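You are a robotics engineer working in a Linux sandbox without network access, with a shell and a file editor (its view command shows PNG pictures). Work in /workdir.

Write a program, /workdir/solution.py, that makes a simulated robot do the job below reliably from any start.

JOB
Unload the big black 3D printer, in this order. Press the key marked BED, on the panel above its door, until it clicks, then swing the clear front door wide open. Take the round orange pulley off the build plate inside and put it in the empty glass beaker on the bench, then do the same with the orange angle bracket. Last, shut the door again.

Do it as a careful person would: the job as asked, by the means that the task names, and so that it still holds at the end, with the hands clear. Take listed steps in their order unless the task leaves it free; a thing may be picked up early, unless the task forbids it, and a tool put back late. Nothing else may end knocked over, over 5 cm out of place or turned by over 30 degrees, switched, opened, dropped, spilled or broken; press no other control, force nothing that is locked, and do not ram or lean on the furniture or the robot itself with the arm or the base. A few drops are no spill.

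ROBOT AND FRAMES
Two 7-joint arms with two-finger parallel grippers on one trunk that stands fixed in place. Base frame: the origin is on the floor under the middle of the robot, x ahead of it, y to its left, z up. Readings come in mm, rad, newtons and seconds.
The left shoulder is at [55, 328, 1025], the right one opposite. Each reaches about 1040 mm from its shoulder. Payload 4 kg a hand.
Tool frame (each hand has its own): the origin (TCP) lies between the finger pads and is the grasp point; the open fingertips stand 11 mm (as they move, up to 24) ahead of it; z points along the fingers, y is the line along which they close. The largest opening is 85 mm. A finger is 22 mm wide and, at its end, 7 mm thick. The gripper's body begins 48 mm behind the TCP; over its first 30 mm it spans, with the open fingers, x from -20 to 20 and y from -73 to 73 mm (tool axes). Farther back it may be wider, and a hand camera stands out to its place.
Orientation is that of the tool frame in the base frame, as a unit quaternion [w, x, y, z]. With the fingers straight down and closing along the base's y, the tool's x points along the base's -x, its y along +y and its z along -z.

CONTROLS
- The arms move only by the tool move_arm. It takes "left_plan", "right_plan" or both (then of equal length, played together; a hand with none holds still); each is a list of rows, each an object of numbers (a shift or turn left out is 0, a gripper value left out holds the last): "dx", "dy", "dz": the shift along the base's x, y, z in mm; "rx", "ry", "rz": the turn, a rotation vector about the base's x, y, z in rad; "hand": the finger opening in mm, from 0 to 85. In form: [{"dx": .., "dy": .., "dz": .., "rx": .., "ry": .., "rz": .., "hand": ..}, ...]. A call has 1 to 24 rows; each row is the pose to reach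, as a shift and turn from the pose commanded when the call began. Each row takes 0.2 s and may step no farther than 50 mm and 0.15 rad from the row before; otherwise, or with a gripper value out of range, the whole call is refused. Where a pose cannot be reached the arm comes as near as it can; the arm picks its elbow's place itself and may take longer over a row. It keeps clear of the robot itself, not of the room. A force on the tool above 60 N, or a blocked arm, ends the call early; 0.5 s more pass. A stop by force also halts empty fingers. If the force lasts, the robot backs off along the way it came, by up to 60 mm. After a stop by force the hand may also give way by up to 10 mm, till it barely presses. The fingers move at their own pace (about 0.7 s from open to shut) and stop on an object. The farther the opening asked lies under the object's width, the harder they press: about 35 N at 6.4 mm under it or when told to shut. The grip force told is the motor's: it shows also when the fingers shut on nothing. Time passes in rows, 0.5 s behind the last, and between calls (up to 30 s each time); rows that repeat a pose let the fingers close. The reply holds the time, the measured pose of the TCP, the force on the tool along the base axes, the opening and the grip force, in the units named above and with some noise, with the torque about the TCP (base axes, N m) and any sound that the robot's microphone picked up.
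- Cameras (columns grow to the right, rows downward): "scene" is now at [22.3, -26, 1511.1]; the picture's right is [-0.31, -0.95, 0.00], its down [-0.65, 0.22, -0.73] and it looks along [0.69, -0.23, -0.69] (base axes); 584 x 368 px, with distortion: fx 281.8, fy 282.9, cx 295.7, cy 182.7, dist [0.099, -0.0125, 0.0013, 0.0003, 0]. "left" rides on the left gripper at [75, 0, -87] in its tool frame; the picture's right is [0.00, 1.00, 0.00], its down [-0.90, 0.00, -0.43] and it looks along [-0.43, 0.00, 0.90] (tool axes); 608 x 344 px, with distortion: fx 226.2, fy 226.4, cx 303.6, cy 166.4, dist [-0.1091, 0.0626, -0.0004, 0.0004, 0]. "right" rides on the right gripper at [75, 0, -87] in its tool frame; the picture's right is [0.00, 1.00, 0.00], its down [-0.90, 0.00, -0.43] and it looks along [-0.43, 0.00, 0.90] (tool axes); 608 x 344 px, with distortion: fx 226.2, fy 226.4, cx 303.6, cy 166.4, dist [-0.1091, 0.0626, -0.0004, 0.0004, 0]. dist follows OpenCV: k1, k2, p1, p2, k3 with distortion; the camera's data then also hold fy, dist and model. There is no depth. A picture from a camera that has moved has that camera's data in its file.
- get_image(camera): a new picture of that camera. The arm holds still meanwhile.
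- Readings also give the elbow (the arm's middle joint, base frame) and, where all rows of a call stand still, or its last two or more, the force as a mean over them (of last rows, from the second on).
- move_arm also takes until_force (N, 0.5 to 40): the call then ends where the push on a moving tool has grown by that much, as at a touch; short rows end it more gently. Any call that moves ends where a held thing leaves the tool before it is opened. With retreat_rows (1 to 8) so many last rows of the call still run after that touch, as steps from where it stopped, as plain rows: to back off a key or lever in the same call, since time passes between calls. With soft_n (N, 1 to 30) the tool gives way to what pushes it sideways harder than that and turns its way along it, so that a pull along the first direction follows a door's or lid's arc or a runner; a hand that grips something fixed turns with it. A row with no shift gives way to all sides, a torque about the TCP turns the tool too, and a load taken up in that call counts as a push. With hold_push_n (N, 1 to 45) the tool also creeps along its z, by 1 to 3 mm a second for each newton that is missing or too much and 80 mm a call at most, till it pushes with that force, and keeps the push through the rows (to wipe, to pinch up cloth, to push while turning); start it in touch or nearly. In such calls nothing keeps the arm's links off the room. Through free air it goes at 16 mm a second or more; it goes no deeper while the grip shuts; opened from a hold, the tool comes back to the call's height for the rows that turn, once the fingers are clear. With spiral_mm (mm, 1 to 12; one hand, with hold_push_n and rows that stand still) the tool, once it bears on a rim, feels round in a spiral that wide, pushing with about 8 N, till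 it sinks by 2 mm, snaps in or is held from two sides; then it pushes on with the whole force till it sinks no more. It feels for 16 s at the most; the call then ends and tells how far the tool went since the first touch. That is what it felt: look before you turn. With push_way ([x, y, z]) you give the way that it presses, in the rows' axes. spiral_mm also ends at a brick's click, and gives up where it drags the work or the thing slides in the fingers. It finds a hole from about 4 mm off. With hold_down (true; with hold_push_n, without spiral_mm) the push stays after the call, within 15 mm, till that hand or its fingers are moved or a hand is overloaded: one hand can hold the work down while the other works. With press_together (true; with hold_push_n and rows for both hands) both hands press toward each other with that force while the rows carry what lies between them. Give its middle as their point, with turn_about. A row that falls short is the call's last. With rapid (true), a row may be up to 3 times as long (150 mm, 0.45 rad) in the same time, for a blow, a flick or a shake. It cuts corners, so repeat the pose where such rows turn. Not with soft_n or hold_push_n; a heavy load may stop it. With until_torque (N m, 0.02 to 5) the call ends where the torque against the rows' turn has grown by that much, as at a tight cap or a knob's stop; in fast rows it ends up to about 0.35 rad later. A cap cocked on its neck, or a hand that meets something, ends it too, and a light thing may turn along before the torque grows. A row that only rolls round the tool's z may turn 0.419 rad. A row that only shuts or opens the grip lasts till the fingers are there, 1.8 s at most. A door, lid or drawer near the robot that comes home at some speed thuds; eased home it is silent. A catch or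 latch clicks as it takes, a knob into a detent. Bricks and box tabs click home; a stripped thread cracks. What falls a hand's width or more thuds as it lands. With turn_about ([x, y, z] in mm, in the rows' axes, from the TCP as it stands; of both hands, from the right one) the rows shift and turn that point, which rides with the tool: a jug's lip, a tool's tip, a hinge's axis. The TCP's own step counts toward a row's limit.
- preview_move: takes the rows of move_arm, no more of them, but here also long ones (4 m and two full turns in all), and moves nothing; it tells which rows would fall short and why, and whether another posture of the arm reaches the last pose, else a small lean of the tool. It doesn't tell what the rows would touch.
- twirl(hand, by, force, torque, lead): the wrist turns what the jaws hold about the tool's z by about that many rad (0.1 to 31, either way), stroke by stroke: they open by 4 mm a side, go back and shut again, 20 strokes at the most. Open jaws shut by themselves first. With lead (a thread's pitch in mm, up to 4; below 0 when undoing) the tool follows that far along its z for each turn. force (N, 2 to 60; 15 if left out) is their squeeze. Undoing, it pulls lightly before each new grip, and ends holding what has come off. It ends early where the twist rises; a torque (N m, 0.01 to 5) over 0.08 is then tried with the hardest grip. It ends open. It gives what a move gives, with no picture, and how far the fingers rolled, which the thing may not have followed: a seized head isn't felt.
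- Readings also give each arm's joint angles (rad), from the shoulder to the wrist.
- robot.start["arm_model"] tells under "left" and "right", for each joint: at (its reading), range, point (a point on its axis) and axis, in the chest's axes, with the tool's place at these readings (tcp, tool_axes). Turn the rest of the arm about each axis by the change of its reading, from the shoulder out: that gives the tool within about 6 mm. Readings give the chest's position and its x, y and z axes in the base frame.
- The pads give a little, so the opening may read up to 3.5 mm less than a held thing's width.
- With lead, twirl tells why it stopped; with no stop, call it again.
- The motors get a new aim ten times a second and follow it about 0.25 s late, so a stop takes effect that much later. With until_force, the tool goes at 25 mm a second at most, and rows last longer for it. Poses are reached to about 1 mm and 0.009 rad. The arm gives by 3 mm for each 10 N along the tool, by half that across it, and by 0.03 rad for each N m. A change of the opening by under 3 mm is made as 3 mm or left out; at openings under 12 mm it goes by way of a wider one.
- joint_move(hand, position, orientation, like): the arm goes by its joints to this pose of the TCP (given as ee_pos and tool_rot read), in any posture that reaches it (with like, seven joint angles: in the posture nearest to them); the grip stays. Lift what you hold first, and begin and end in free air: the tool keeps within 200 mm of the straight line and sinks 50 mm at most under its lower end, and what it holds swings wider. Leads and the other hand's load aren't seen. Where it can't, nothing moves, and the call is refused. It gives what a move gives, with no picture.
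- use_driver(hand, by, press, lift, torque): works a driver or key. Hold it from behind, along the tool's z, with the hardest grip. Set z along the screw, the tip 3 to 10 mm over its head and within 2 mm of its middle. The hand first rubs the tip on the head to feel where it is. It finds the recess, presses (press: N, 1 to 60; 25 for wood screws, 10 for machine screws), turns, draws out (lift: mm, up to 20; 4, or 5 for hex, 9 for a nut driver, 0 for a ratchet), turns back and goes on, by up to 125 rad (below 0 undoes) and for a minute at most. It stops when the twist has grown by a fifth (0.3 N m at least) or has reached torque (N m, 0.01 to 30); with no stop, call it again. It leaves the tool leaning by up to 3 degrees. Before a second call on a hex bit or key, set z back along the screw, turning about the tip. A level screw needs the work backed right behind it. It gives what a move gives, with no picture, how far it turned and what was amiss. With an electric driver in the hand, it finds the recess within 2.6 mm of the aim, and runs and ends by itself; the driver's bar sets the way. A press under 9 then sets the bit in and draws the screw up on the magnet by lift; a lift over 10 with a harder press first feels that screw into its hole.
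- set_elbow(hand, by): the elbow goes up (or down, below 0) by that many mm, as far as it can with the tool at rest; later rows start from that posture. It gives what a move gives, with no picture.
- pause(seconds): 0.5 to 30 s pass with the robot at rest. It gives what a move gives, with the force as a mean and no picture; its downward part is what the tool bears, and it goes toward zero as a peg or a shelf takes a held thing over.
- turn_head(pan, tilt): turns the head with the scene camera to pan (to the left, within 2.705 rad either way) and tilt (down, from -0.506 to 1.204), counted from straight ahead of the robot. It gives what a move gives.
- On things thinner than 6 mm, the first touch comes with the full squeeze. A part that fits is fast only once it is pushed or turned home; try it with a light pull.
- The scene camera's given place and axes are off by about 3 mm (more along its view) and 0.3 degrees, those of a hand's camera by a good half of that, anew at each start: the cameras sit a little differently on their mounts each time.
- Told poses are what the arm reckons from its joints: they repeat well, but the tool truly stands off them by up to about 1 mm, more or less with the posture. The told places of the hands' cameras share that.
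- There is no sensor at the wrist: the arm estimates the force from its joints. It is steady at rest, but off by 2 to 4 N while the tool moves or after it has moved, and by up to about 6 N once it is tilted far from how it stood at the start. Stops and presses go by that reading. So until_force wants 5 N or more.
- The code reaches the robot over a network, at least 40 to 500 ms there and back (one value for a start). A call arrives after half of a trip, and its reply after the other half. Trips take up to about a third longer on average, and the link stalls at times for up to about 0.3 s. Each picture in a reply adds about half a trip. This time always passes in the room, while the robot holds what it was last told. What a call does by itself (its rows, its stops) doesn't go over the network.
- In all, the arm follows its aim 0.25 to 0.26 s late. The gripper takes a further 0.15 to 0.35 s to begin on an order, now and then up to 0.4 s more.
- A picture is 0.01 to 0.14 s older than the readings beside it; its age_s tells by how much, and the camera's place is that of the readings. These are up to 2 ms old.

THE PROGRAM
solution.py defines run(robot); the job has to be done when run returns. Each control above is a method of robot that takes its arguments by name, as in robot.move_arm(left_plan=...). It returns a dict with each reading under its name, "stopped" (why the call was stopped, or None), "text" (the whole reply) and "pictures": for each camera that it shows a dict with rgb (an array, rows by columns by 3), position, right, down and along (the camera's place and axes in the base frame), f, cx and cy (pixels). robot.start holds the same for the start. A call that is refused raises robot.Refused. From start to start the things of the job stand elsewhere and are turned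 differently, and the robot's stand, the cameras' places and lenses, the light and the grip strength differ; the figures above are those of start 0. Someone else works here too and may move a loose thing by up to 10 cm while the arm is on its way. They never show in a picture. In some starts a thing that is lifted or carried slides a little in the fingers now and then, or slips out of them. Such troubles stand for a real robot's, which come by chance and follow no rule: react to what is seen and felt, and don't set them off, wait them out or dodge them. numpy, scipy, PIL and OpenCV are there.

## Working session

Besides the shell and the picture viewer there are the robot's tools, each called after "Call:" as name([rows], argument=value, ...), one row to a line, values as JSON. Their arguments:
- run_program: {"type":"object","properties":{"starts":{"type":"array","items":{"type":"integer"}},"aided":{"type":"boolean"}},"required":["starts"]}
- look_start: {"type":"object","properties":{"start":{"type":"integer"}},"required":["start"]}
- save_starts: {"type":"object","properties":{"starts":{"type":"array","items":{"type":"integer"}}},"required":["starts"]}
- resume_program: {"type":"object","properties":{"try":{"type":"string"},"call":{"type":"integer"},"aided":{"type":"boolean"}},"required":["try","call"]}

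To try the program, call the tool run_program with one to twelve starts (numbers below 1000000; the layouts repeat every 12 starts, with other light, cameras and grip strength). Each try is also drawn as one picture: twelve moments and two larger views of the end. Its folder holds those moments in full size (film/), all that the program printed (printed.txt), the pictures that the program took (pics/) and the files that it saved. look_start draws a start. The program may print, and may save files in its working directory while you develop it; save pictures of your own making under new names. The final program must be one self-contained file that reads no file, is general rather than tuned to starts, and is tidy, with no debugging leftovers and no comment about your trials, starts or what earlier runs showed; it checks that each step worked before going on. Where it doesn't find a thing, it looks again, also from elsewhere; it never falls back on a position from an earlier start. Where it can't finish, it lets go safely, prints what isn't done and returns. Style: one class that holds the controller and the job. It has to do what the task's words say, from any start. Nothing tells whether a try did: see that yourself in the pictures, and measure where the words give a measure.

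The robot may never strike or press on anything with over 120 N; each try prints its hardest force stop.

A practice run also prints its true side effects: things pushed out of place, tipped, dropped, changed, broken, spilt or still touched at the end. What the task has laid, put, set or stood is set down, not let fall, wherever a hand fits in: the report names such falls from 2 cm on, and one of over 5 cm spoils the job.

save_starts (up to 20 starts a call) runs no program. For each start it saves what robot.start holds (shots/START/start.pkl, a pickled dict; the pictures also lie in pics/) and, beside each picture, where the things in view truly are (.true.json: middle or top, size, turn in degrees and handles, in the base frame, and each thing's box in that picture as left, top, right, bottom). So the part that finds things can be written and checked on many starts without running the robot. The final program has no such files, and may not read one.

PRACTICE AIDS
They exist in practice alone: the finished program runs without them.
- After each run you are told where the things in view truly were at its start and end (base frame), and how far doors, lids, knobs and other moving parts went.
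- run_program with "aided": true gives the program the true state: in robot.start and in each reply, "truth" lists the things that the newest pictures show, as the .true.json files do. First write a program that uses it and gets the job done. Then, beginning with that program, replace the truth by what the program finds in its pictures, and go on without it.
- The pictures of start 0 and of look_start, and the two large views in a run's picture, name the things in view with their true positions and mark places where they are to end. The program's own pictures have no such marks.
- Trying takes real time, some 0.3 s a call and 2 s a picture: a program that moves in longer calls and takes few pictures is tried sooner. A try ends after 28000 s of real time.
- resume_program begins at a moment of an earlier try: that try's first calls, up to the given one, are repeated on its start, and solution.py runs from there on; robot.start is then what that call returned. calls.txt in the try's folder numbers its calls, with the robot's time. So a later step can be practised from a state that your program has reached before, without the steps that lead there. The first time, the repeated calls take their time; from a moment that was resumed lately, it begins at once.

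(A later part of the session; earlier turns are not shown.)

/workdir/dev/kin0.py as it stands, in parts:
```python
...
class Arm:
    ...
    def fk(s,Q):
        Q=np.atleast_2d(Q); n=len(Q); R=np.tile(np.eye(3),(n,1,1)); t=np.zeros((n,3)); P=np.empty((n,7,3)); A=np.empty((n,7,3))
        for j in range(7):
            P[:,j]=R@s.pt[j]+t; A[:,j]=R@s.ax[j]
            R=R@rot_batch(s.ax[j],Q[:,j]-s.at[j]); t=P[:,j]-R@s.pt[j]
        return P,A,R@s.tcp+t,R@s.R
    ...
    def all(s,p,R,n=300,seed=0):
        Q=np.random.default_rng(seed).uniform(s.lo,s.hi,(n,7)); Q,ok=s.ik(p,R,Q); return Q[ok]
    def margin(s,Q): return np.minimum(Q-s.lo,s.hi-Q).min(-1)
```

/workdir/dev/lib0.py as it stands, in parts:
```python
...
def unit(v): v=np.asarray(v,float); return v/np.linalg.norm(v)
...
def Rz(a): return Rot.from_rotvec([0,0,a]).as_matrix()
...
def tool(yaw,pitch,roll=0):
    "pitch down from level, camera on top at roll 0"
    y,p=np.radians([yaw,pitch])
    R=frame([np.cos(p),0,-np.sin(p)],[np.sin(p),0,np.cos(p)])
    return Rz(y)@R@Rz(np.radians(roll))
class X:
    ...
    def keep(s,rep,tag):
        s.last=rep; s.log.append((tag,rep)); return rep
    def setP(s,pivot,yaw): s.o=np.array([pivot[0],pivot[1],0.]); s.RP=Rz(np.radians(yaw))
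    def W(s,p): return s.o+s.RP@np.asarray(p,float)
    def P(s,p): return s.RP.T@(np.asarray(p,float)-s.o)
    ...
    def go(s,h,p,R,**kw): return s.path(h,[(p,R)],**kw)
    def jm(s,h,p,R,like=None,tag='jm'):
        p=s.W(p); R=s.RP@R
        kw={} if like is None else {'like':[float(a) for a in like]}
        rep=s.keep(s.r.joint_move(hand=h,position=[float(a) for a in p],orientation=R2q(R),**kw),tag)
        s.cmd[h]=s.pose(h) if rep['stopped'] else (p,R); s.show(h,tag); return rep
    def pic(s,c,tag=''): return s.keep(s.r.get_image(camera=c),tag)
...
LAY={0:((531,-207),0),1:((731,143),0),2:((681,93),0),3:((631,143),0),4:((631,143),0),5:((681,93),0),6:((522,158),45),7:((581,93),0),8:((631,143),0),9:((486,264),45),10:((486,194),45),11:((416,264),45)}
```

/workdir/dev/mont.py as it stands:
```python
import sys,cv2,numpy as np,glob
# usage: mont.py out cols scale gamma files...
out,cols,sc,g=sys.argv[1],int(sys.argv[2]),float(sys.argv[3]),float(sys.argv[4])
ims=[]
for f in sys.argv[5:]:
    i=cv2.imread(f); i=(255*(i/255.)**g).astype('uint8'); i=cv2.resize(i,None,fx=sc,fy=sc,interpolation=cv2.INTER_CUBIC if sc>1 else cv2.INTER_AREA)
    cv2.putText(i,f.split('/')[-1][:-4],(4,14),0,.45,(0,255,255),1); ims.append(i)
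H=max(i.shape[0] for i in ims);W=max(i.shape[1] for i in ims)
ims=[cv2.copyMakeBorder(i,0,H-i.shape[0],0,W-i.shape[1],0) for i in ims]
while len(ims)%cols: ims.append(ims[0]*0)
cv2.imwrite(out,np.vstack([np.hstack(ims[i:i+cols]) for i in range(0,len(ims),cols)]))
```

View /workdir/pics/m.png

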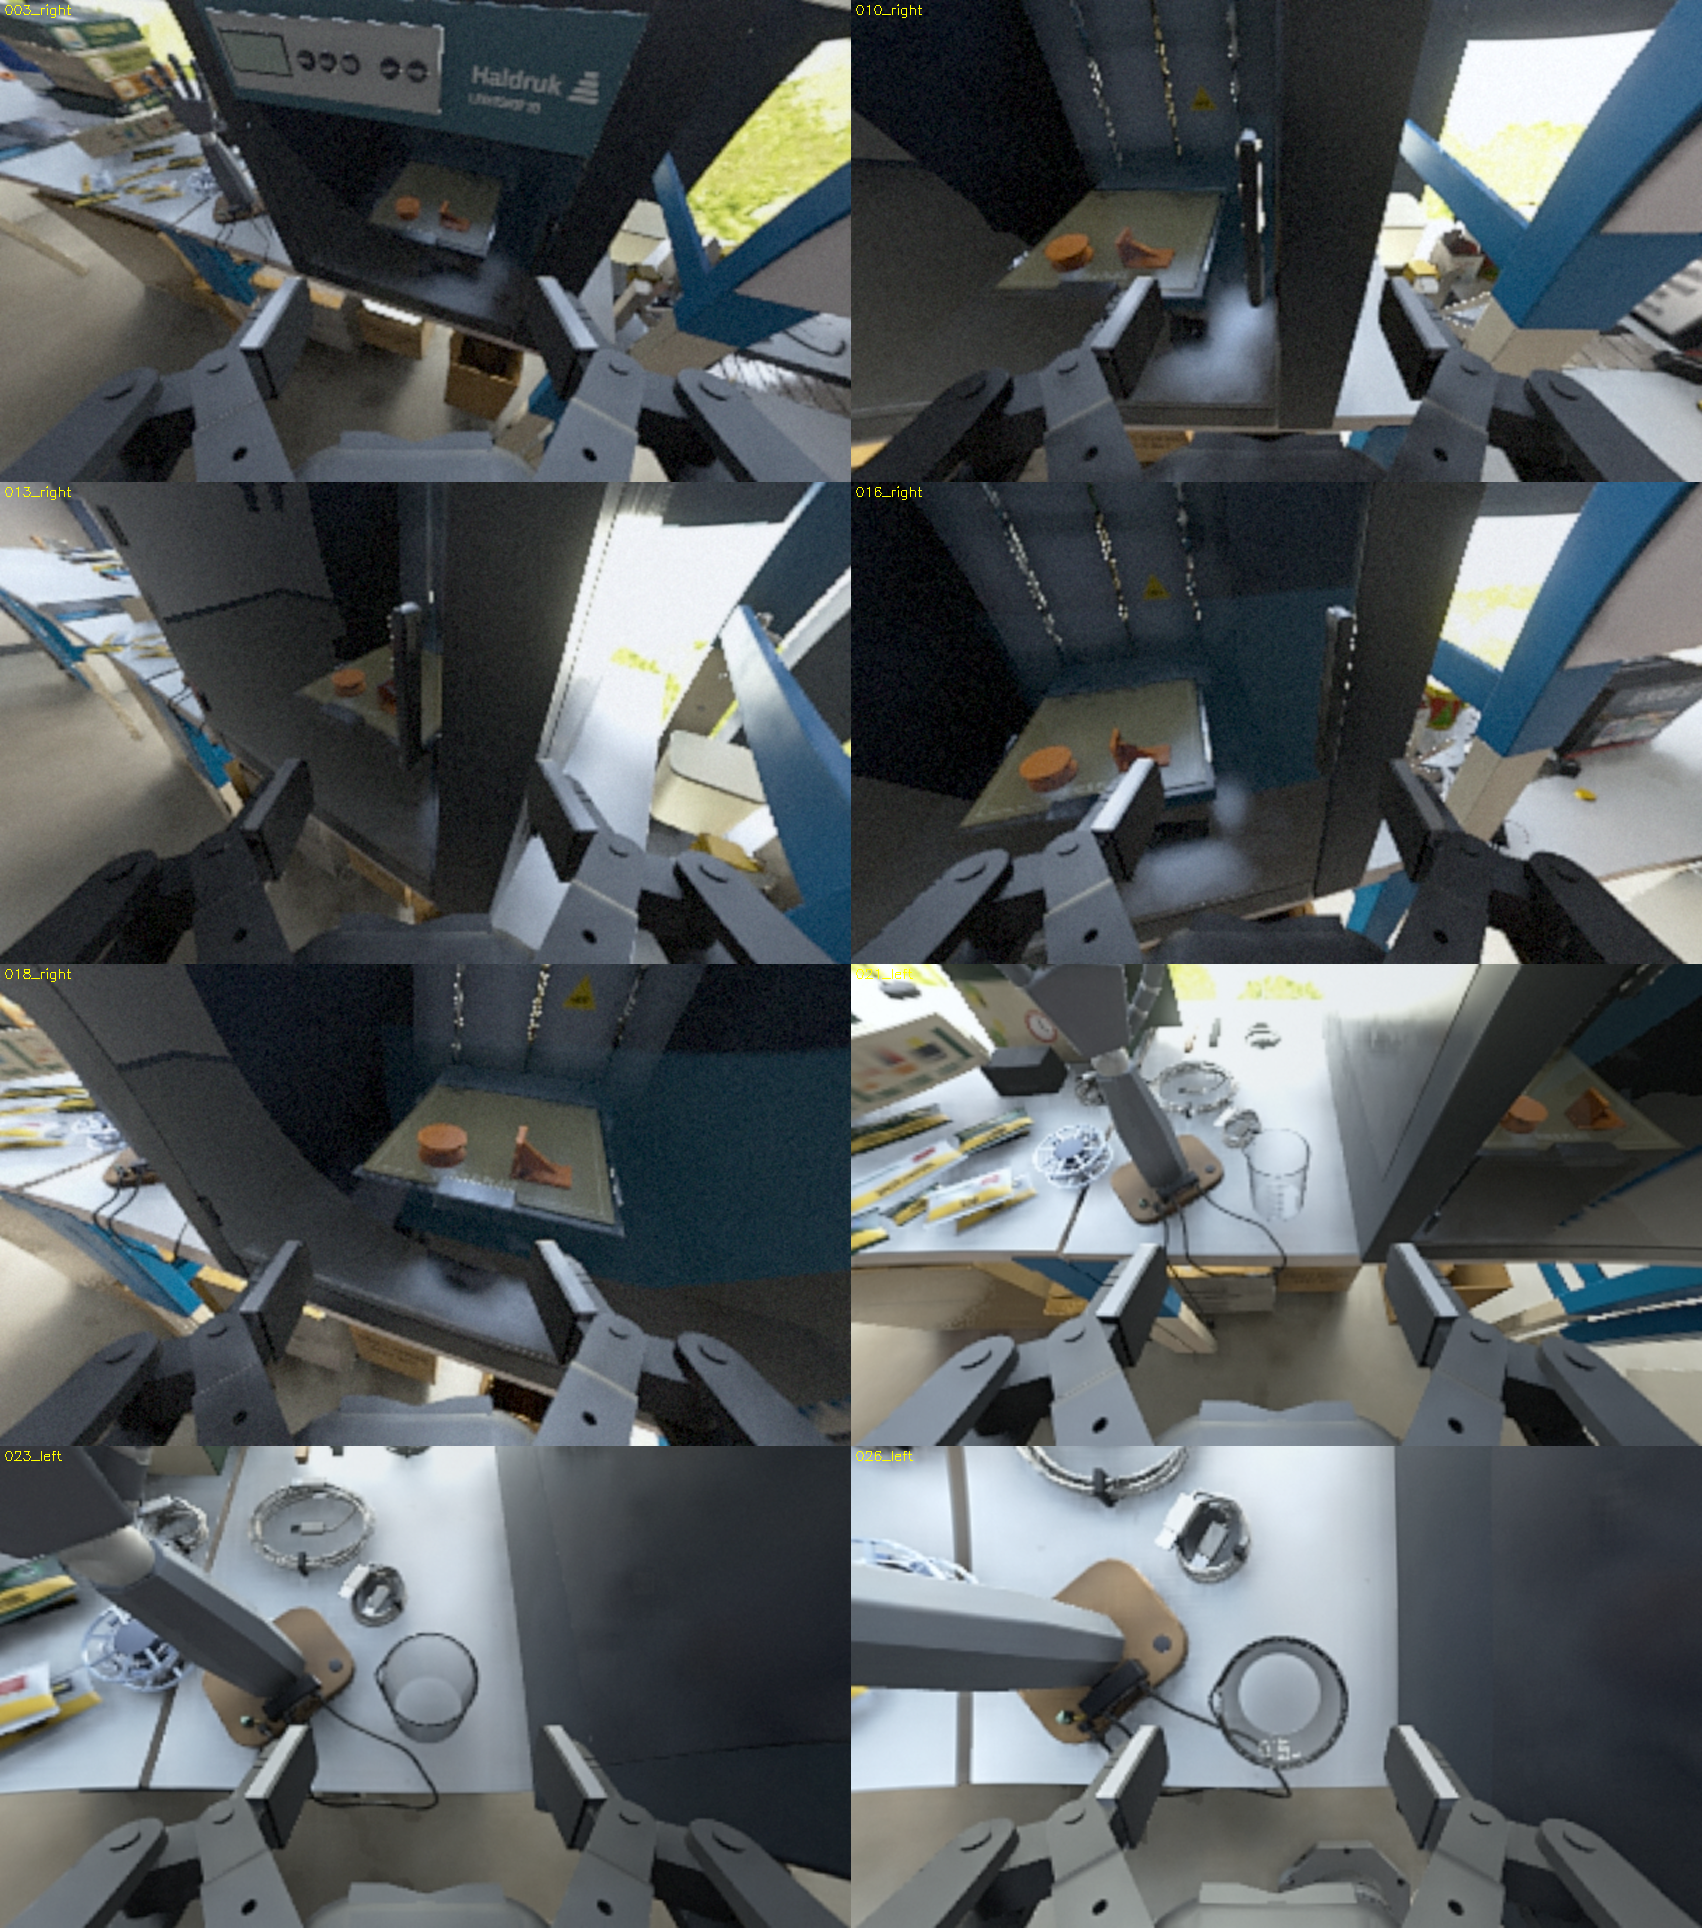

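```bash
cd /workdir/dev; cat > vis0.py <<'E'
exec(open('/workdir/dev/lib0.py').read())
import json
class Cam:
    def __init__(s,p,lay=None):
        s.rgb=p['rgb']; s.c=np.array(p['position'],float); s.R=np.array([p['right'],p['down'],p['along']],float)
        if lay is not None:
            o=np.array([*lay[0],0.]); RP=Rz(np.radians(lay[1])); s.c=RP.T@(s.c-o); s.R=s.R@RP
        s.K=np.array([[p['f'],0,p['cx']],[0,p.get('fy',p['f']),p['cy']],[0,0,1]]); s.d=np.array(p.get('dist',np.zeros(5)),float)
    def proj(s,P):
        c=(np.asarray(P,float)-s.c)@s.R.T; z=np.where(c[...,2]>1,c[...,2],np.nan); x=c[...,0]/z; y=c[...,1]/z; r2=x*x+y*y
        k1,k2,p1,p2,k3=s.d; g=1+k1*r2+k2*r2**2+k3*r2**3
        u=(x*g+2*p1*x*y+p2*(r2+2*x*x))*s.K[0,0]+s.K[0,2]; v=(y*g+p1*(r2+2*y*y)+2*p2*x*y)*s.K[1,1]+s.K[1,2]
        return np.where((r2<4)[...,None],np.stack([u,v],-1),-1e4)
    def ray(s,uv):
        n=cv2.undistortPointsIter(np.asarray(uv,float).reshape(-1,1,2),s.K,s.d,None,None,(3,40,1e-9))[:,0]
        return np.c_[n,np.ones(len(n))]@s.R
    def hit(s,uv,ax,val):
        r=s.ray(uv); return s.c+r*((val-s.c[ax])/r[:,ax])[:,None]
    def sample(s,P):
        uv=np.nan_to_num(s.proj(P),nan=-1e4).astype('float32'); return cv2.remap(s.rgb,uv[...,0],uv[...,1],cv2.INTER_CUBIC)
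def load(run,name,lay):
    f=f'/workdir/{run}/pics/{name}'; p=json.load(open(f+'.json')); p['rgb']=cv2.imread(f+'.png')[:,:,::-1].copy(); return Cam(p,lay)
def ortho(cam,ax,val,ua,u0,u1,va,v0,v1,sc,grid=50,g=.6):
    U=np.linspace(u0,u1,int(abs(u1-u0)*sc)+1); V=np.linspace(v0,v1,int(abs(v1-v0)*sc)+1); P=np.zeros((len(V),len(U),3)); P[...,ax]=val; P[...,ua]=U[None]; P[...,va]=V[:,None]
    im=(255*(cam.sample(P)/255.)**g).astype('uint8')
    for u in range(int(np.ceil(min(u0,u1)/grid))*grid,int(max(u0,u1))+1,grid):
        i=int(round(abs(u-u0)*sc)); im[::5,i]=(255,255,0); cv2.putText(im,str(u),(i+1,10),0,.35,(255,255,0))
    for v in range(int(np.ceil(min(v0,v1)/grid))*grid,int(max(v0,v1))+1,grid):
        i=int(round(abs(v-v0)*sc)); im[i,::5]=(255,255,0); cv2.putText(im,str(v),(1,i-1),0,.35,(255,255,0))
    return im
def save(f,im): cv2.imwrite('/workdir/pics/'+f,im[:,:,::-1])
def tri(obs):
    A=np.zeros((3,3));b=np.zeros(3)
    for c,uv in obs:
        r=unit(c.ray([uv])[0]); M=np.eye(3)-np.outer(r,r); A+=M; b+=M@c.c
    return np.linalg.solve(A,b)
E
cat > t1.py <<'E'
exec(open('vis0.py').read())
a=ortho(load('runs/003_start2','003_right',LAY[2]),0,0,1,120,-600,2,1350,760,1.1)
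b=ortho(load('shots/10','000_scene',LAY[10]),0,0,1,120,-600,2,1350,760,1.1)
c=ortho(load('runs/003_start2','003_right',LAY[2]),0,0,1,20,-400,2,1280,1160,3.77,grid=20)
save('m.png',np.vstack([np.hstack([a,b])[:,:1584],c[:,:1584]]))
E
python3 t1.py
```

```text
(no output)
```

View /workdir/pics/m.png

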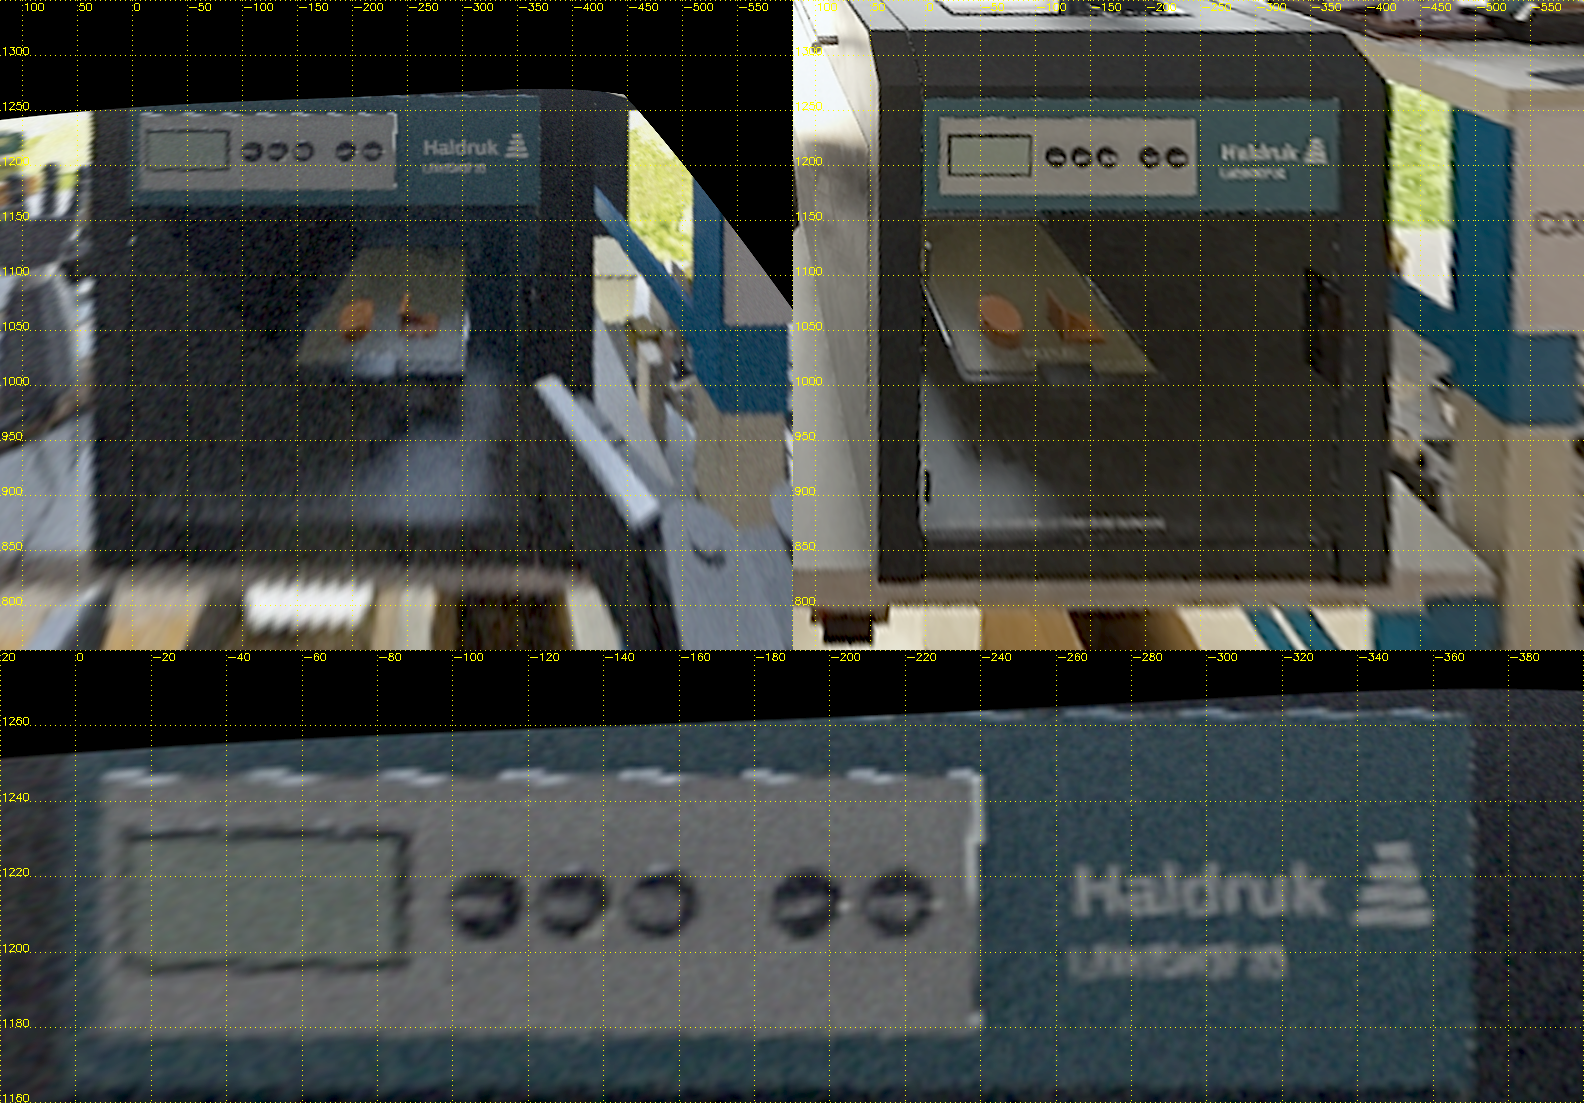

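```bash
cd /workdir/dev; cat > e3.py <<'E'
def run(robot):
    x=X(robot); x.setP(*LAY[1]); A={h:Arm(robot.start,h) for h in('left','right')}
    def jm(h,p,R,tag,base=False,pic=True):
        if base: p=x.P(p); R=x.RP.T@R
        a=A[h]; Q=a.all(x.W(p),x.RP@R); 
        if not len(Q): print(tag,'no ik'); return
        q0=np.array(x.last2[h+'_joint angles']); P=a.fk(Q)[0]
        c=np.abs(Q-q0).max(1)*.5-np.minimum(a.margin(Q),.3)*3-np.minimum(P[:,3,2],1300)/200-np.minimum(np.abs(P[:,3,1]),300)/200
        for k in np.argsort(c)[:60:6]:
            try: r=x.jm(h,p,R,like=Q[k],tag=tag); x.last2=r; break
            except robot.Refused as e: print('refused',tag,Q[k])
        if pic: x.pic(h,tag)
        x.last=x.last2
    x.last2=robot.start
    jm('right',[-200,-300,1200],tool(20,20,0),'a',pic=False)
    jm('right',[-45,-160,1160],tool(0,-15,0),'keys')
    jm('right',[-200,-300,1100],tool(20,20,0),'a',pic=False)
    jm('right',[-60,-290,1030],tool(-50,0,0),'handle')
    jm('right',[-200,-300,1100],tool(20,20,0),'a',pic=False)
    jm('right',[-45,-361,1070],tool(0,20,0),'handle')
    jm('right',[-200,-300,1100],tool(20,20,0),'a',pic=False)
    jm('right',[480,-100,1150],tool(130,20,0),'robot',base=True)
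    jm('right',[450,-150,1150],tool(170,40,0),'robot',base=True)
    jm('left',[400,150,1050],tool(0,90,90),'l',base=True,pic=False)
    jm('right',[400,20,1080],tool(90,0,0),'grip',base=True)
    x.go('left',x.P([400,150,1050]),tool(0,90,90),hand=44); x.go('left',x.P([400,150,1050]),tool(0,90,90),hand=44);x.pic('right');x.pic('left')
    x.go('left',x.P([400,150,1050]),tool(0,90,90),hand=20); x.go('left',x.P([400,150,1050]),tool(0,90,90),hand=20);x.pic('right');x.pic('left')
    jm('left',[400,150,1050],tool(0,90,180),'l',base=True,pic=False);x.pic('right')
    for pan,tilt in((1.2,.6),(-1.2,.6),(2.6,.8),(-2.6,.8)):
        x.keep(robot.turn_head(pan=pan,tilt=tilt),'head'); print(list(x.last['pictures'])); x.pic('scene')
    x.save()
E
cat lib0.py kin0.py e3.py > ../solution.py
```

```text
(no output)
```

Call:
run_program(starts=[1])

```text
start 1: the program ran to its end; ended at 83 s after 42 calls; force stops 0; side effects: none; picture: runs/004_start1/film.png
truly, at the start (base frame, mm): printer bed key middle [729.0, -17.0, 1213.0], slid to -0.0 (shut 0.0, open 2.0); printer door middle [735.0, -45.0, 1013.0], turned to 0.0 degrees (shut 0.0, open 115.0); printed pulley middle [870.0, 0.0, 924.0], turned -90.0 degrees; lab beaker middle [845.0, 284.0, 857.0], turned -85.0 degrees; printed bracket middle [870.0, -90.0, 931.0], turned -90.0 degrees; laminated sign middle [747.0, -560.0, 1144.0], turned -90.0 degrees; printer stop key middle [729.0, -79.0, 1213.0], slid to -0.0 (shut 0.0, open 2.0)
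truly, at the end (base frame, mm): printer door middle [735.0, -45.0, 1013.0], turned to -0.0 degrees (shut 0.0, open 115.0); printed pulley middle [870.0, 0.0, 924.0], turned -90.0 degrees; lab beaker middle [845.0, 284.0, 857.0], turned -85.0 degrees; printed bracket middle [870.0, -90.0, 931.0], turned -90.0 degrees
truly, parts that move: printer bed key slides from 0 (shut) to 2 (open) mm: -0 at the start, -0 to -0 on the way, -0 at the end; printer door turns from 0 (shut) to 115 (open) degrees: 0 at the start, 0 to 0 on the way, -0 at the end; printer stop key slides from 0 (shut) to 2 (open) mm: -0 at the start, -0 to -0 on the way, -0 at the end; printer start key slides from 0 (shut) to 2 (open) mm: -0 at the start, -0 to -0 on the way, -0 at the end; printer heat key slides from 0 (shut) to 2 (open) mm: -0 at the start, -0 to -0 on the way, -0 at the end; printer model key slides from 0 (shut) to 2 (open) mm: -0 at the start, -0 to -0 on the way, -0 at the end; bed carriage slides from 0 (shut) to 267 (open) mm: -0 at the start, -0 to -0 on the way, -0 at the end; print head slides from -120 (shut) to 120 (open) mm: 120 at the start, 120 to 120 on the way, 120 at the end
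-0.855 -1.071  0.074]
refused keys [ 0.311  0.864 -0.714  1.812  2.632  1.673 -2.367]
refused keys [ 0.465  0.781 -0.453  1.818  2.525  1.572 -2.523]
refused keys [ 1.496  1.172  1.346  1.859 -0.792 -0.631 -0.435]
refused keys [-2.17  -0.751 -2.745  1.823 -0.77  -1.207  0.202]
refused keys [ 0.074  1.592 -1.735  1.805 -2.841  1.819 -1.325]
a t 13.4 right P [-199.4 -299.8 1099.1] F [ 1.  -0.8 -5.2] gap 85.2 0.0 q [0.216, 0.026, -0.138, 2.417, -0.017, -0.524, 0.019] elb [-660. -476. 1445.] stop None []
handle t 18.8 right P [ -60.  -290.  1030.2] F [-1.7  1.9  0.1] gap 85.2 0.1 q [0.696, 1.031, -0.19, 1.3, -1.518, -1.749, 0.813] elb [-391. -246. 1242.] stop None []
a t 25.1 right P [-199.9 -300.3 1099.9] F [ 1.4  0.7 -5.8] gap 85.2 0.0 q [-0.384, 0.049, -0.747, 2.4, -0.049, -0.517, 0.07] elb [-659. -486. 1445.] stop None []
handle t 27.8 right P [ -45.4 -360.7 1069.8] F [-1.3  1.  -3.7] gap 85.2 0.0 q [0.15, 0.382, -0.216, 2.073, -0.634, -0.632, 0.49] elb [-516. -455. 1416.] stop None []
a t 30.9 right P [-200.8 -300.1 1099.6] F [-0.4  0.1 -4.8] gap 85.2 0.1 q [-0.429, 0.052, -0.796, 2.402, -0.059, -0.52, 0.075] elb [-658. -487. 1445.] stop None []
robot t 39.1 right P [-251.1 -242.7 1150.1] F [ 3.3  4.  -4.5] gap 85.2 0.1 q [-0.358, 0.99, -1.052, 0.963, -0.389, 1.805, 1.689] elb [-347. -603. 1260.] stop None []
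robot no ik
l t 49.3 left P [-330.8    6.9 1049.4] F [ 0.8  0.5 -0.6] gap 85.2 0.1 q [-0.335, 0.393, -1.164, 1.609, -2.773, -1.381, -2.438] elb [-527.  247. 1416.] stop None []
grip t 54.1 right P [-331.3 -123.3 1079.5] F [ 3.8  3.3 -9.6] gap 85.2 0.1 q [-0.068, 0.611, -0.248, 2.194, -1.651, 1.393, 2.805] elb [-432. -495. 1371.] stop None []
 t 56.2 left P [-330.8    6.9 1049.4] F [ 0.2 -0.1  0.3] gap 44.4 0.1 q [-0.335, 0.394, -1.164, 1.609, -2.773, -1.381, -2.438] elb [-527.  247. 1416.] stop None []
 t 57.3 left P [-330.8    6.9 1049.4] F [ 0.3 -0.1  0.4] gap 44.4 0.0 q [-0.335, 0.394, -1.164, 1.609, -2.773, -1.381, -2.438] elb [-527.  247. 1416.] stop None []
 t 59.7 left P [-330.8    6.9 1049.4] F [0.3 0.  0.4] gap 20.4 0.2 q [-0.335, 0.394, -1.164, 1.609, -2.773, -1.381, -2.438] elb [-527.  247. 1416.] stop None []
 t 60.8 left P [-330.8    6.9 1049.4] F [0.4 0.  0.4] gap 20.4 0.1 q [-0.335, 0.394, -1.164, 1.609, -2.773, -1.381, -2.438] elb [-527.  247. 1416.] stop None []
l t 66.2 left P [-331.2    7.1 1049.7] F [ 1.2 -0.2 -0.1] gap 20.4 0.1 q [-0.405, 0.74, -1.679, 1.602, -2.41, -1.62, -1.267] elb [-419.  308. 1340.] stop None []
[]
[]
[]
[]
```

```bash
cd /workdir; head -12 runs/004_start1/printed.txt | cut -c1-200; ls runs/004_start1/pics/*.png | xargs -n1 basename | tr '\n' ' '; python3 dev/mont.py pics/m.png 3 1.0 0.7 $(ls runs/004_start1/pics/*.png | grep -v 000_)
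```

```text
a t 6.2 right P [-199.8 -299.4 1200. ] F [ 0.3  0.2 -4.2] gap 85.2 0.1 q [0.654, -0.188, 0.246, 2.189, -0.728, -0.115, 0.744] elb [-729. -525. 1438.] stop None []
refused keys [ 0.306  0.868 -0.721  1.812 -0.505 -1.676  0.779]
refused keys [ 0.353  0.836 -0.637  1.814 -0.544 -1.644  0.724]
refused keys [ 0.504  0.767 -0.388  1.82  -0.637 -1.548  0.584]
refused keys [ 0.816  0.72   0.083  1.833 -0.76  -1.361  0.363]
refused keys [ 1.216  0.817  0.706  1.849 -0.855 -1.071  0.074]
refused keys [ 0.311  0.864 -0.714  1.812  2.632  1.673 -2.367]
refused keys [ 0.465  0.781 -0.453  1.818  2.525  1.572 -2.523]
refused keys [ 1.496  1.172  1.346  1.859 -0.792 -0.631 -0.435]
refused keys [-2.17  -0.751 -2.745  1.823 -0.77  -1.207  0.202]
refused keys [ 0.074  1.592 -1.735  1.805 -2.841  1.819 -1.325]
a t 13.4 right P [-199.4 -299.8 1099.1] F [ 1.  -0.8 -5.2] gap 85.2 0.0 q [0.216, 0.026, -0.138, 2.417, -0.017, -0.524, 0.019] elb [-660. -476. 1445.] stop None []
000_left.png 000_right.png 000_scene.png 013_right.png 018_right.png 022_right.png 027_right.png 031_right.png 035_right.png 036_left.png 040_right.png 041_left.png 044_right.png 046_scene.png 048_scene.png 050_scene.png 052_scene.png 
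```

View /workdir/pics/m.png

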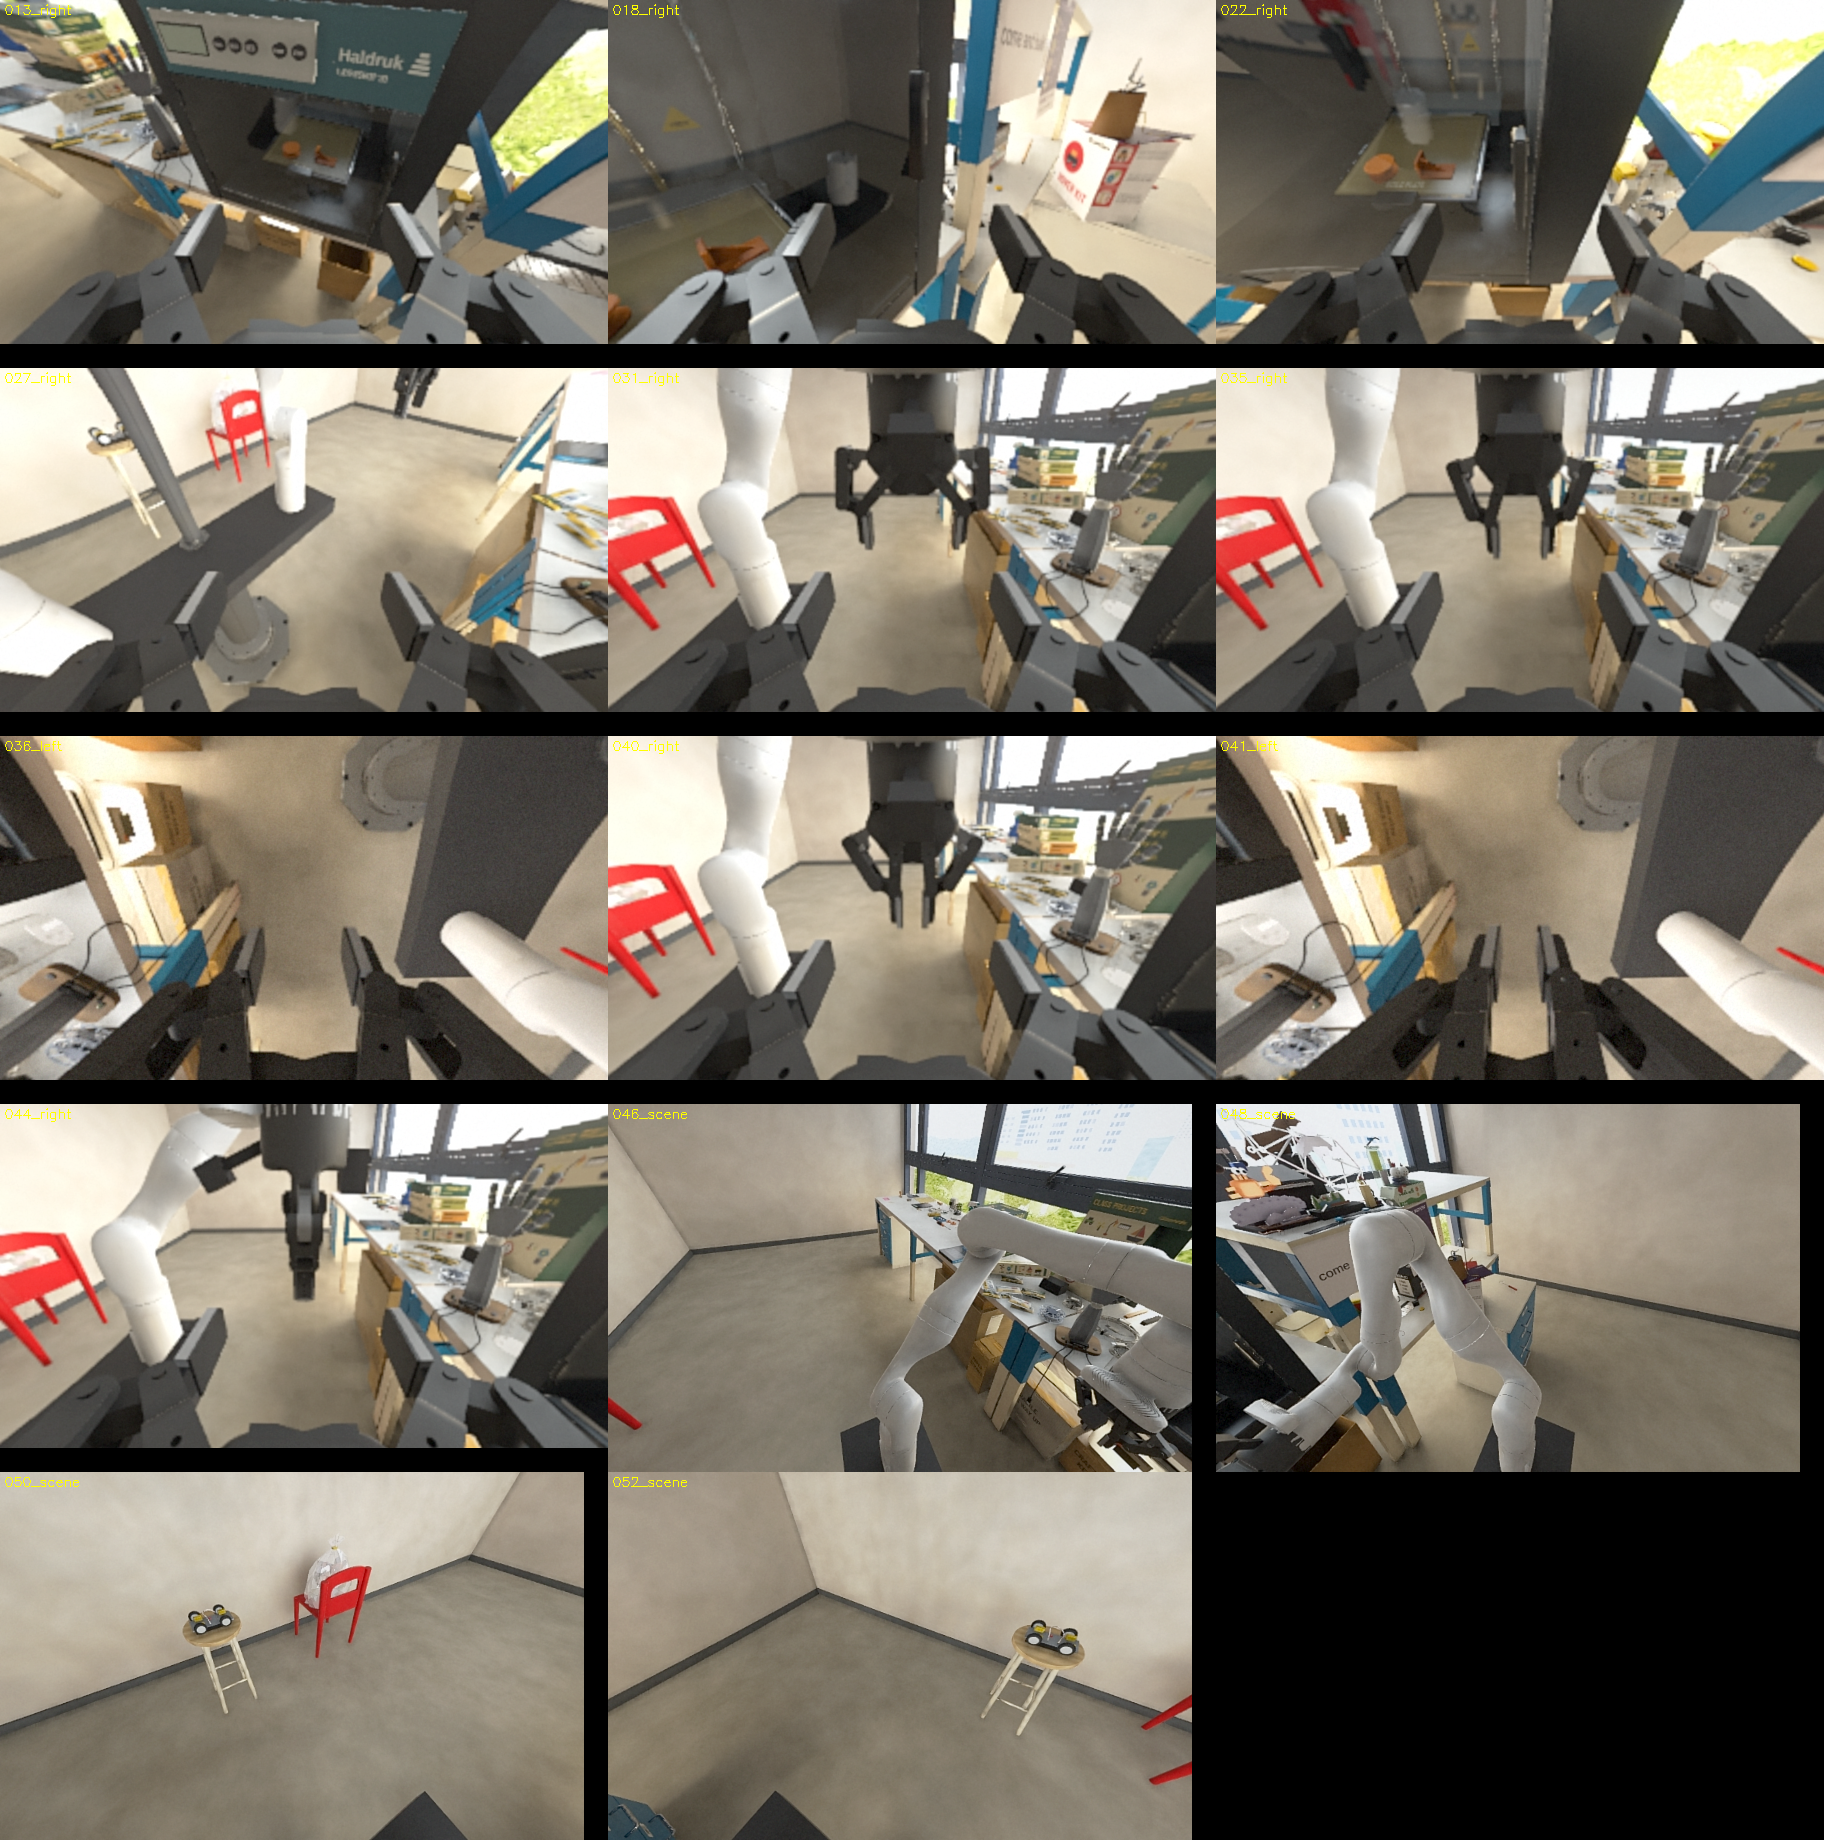

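```bash
cd /workdir/dev; cat > t2.py <<'E'
exec(open('vis0.py').read())
R='runs/004_start1'
ims=[]
for n in ('031_right','035_right','040_right','044_right'):
    c=load(R,n,((400,150),0)); c.c[2]-=1049.5
    ims.append(ortho(c,1,0,0,-110,110,2,160,-40,2,grid=20))
top=np.hstack(ims)
c=load(R,'027_right',None)
a=ortho(c,2,740,1,560,-300,0,250,-250,.7,grid=50)
c=load(R,'018_right',LAY[1]); b=ortho(c,1,-357,0,40,-50,2,1120,990,2.7,grid=10,g=.5)
c=load(R,'022_right',LAY[1]); d=ortho(c,0,-14,1,-320,-410,2,1120,990,2.7,grid=10,g=.5)
c=load('runs/003_start2','013_right',LAY[2]); e=ortho(c,0,-14,1,-320,-410,2,1120,990,2.7,grid=10,g=.5)
c=load('runs/003_start2','010_right',LAY[2]); f=ortho(c,0,-14,1,-320,-410,2,1120,990,2.7,grid=10,g=.5)
bot=np.hstack([i[:351] for i in(a,b,d,e,f)])
bot=np.pad(bot,((0,0),(0,top.shape[1]-bot.shape[1]),(0,0)))
save('m.png',np.vstack([top,bot]))
E
python3 t2.py
```

```text
(no output)
```

View /workdir/pics/m.png

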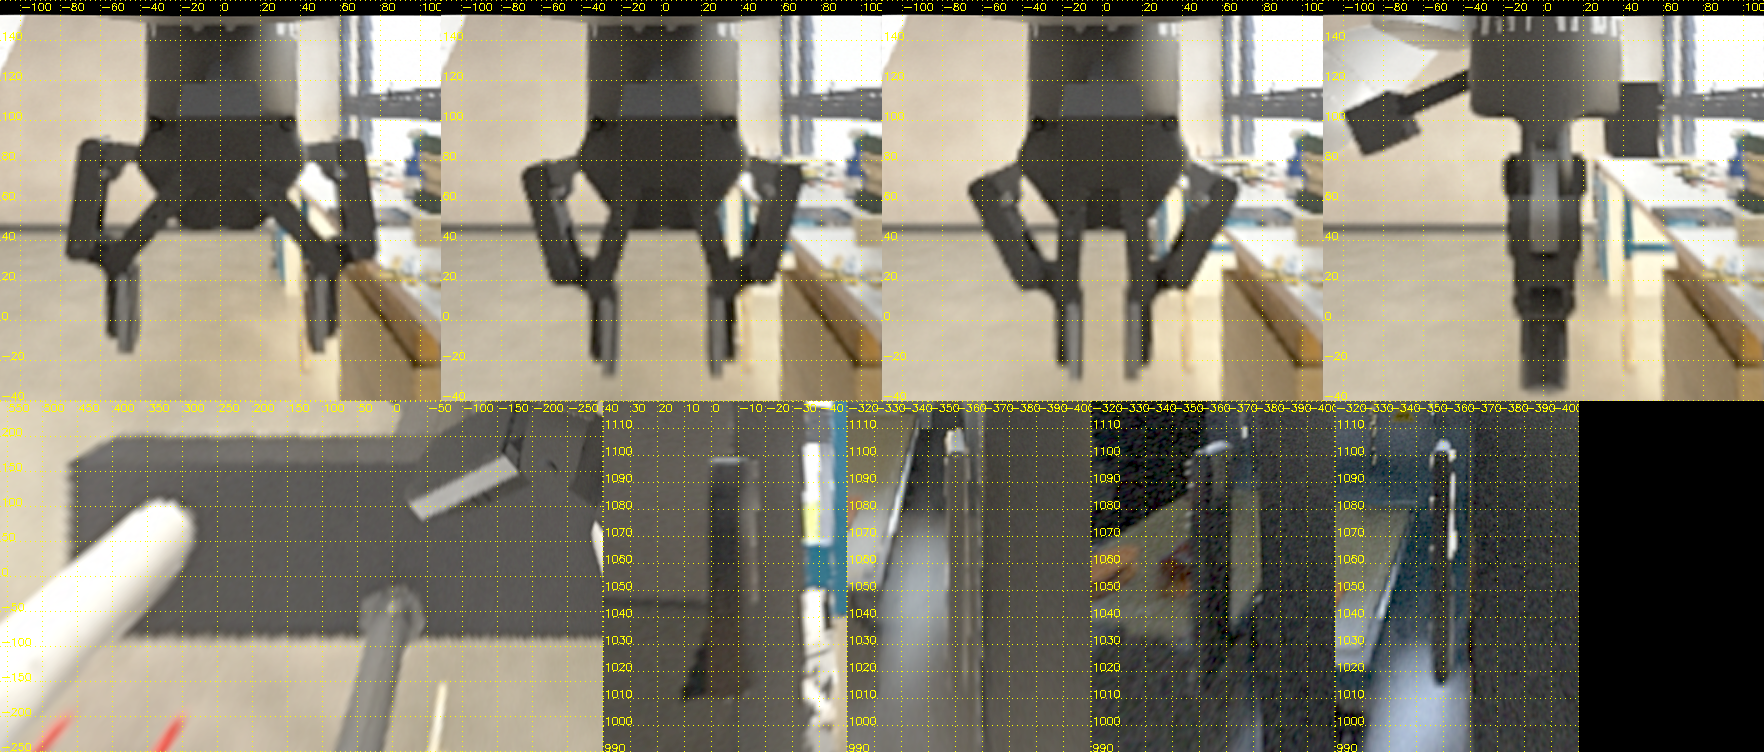

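```bash
cd /workdir/dev; cat > t3.py <<'E'
exec(open('vis0.py').read())
S=lambda s: load(f'shots/{s}','000_scene',LAY[s])
r1=np.hstack([ortho(S(8),2,1264,1,300,-900,0,600,-200,.48,grid=100,g=.8),ortho(S(6),2,1264,1,300,-900,0,600,-200,.48,grid=100,g=.8),ortho(S(0),2,810,1,1000,-200,0,600,-200,.48,grid=100,g=.8)])
r2=np.hstack([ortho(S(0),0,132,1,600,0,2,1400,760,.72,grid=50,g=.8),ortho(S(7),0,132,1,600,0,2,1400,760,.72,grid=50,g=.8),ortho(S(11),0,132,1,600,0,2,1400,760,.72,grid=50,g=.8),ortho(S(10),1,40,0,560,-40,2,1400,760,.72,grid=50,g=.8)])
save('m.png',np.vstack([r1[:,:1730],r2[:,:1730]]))
E
python3 t3.py
```

```text
(no output)
```

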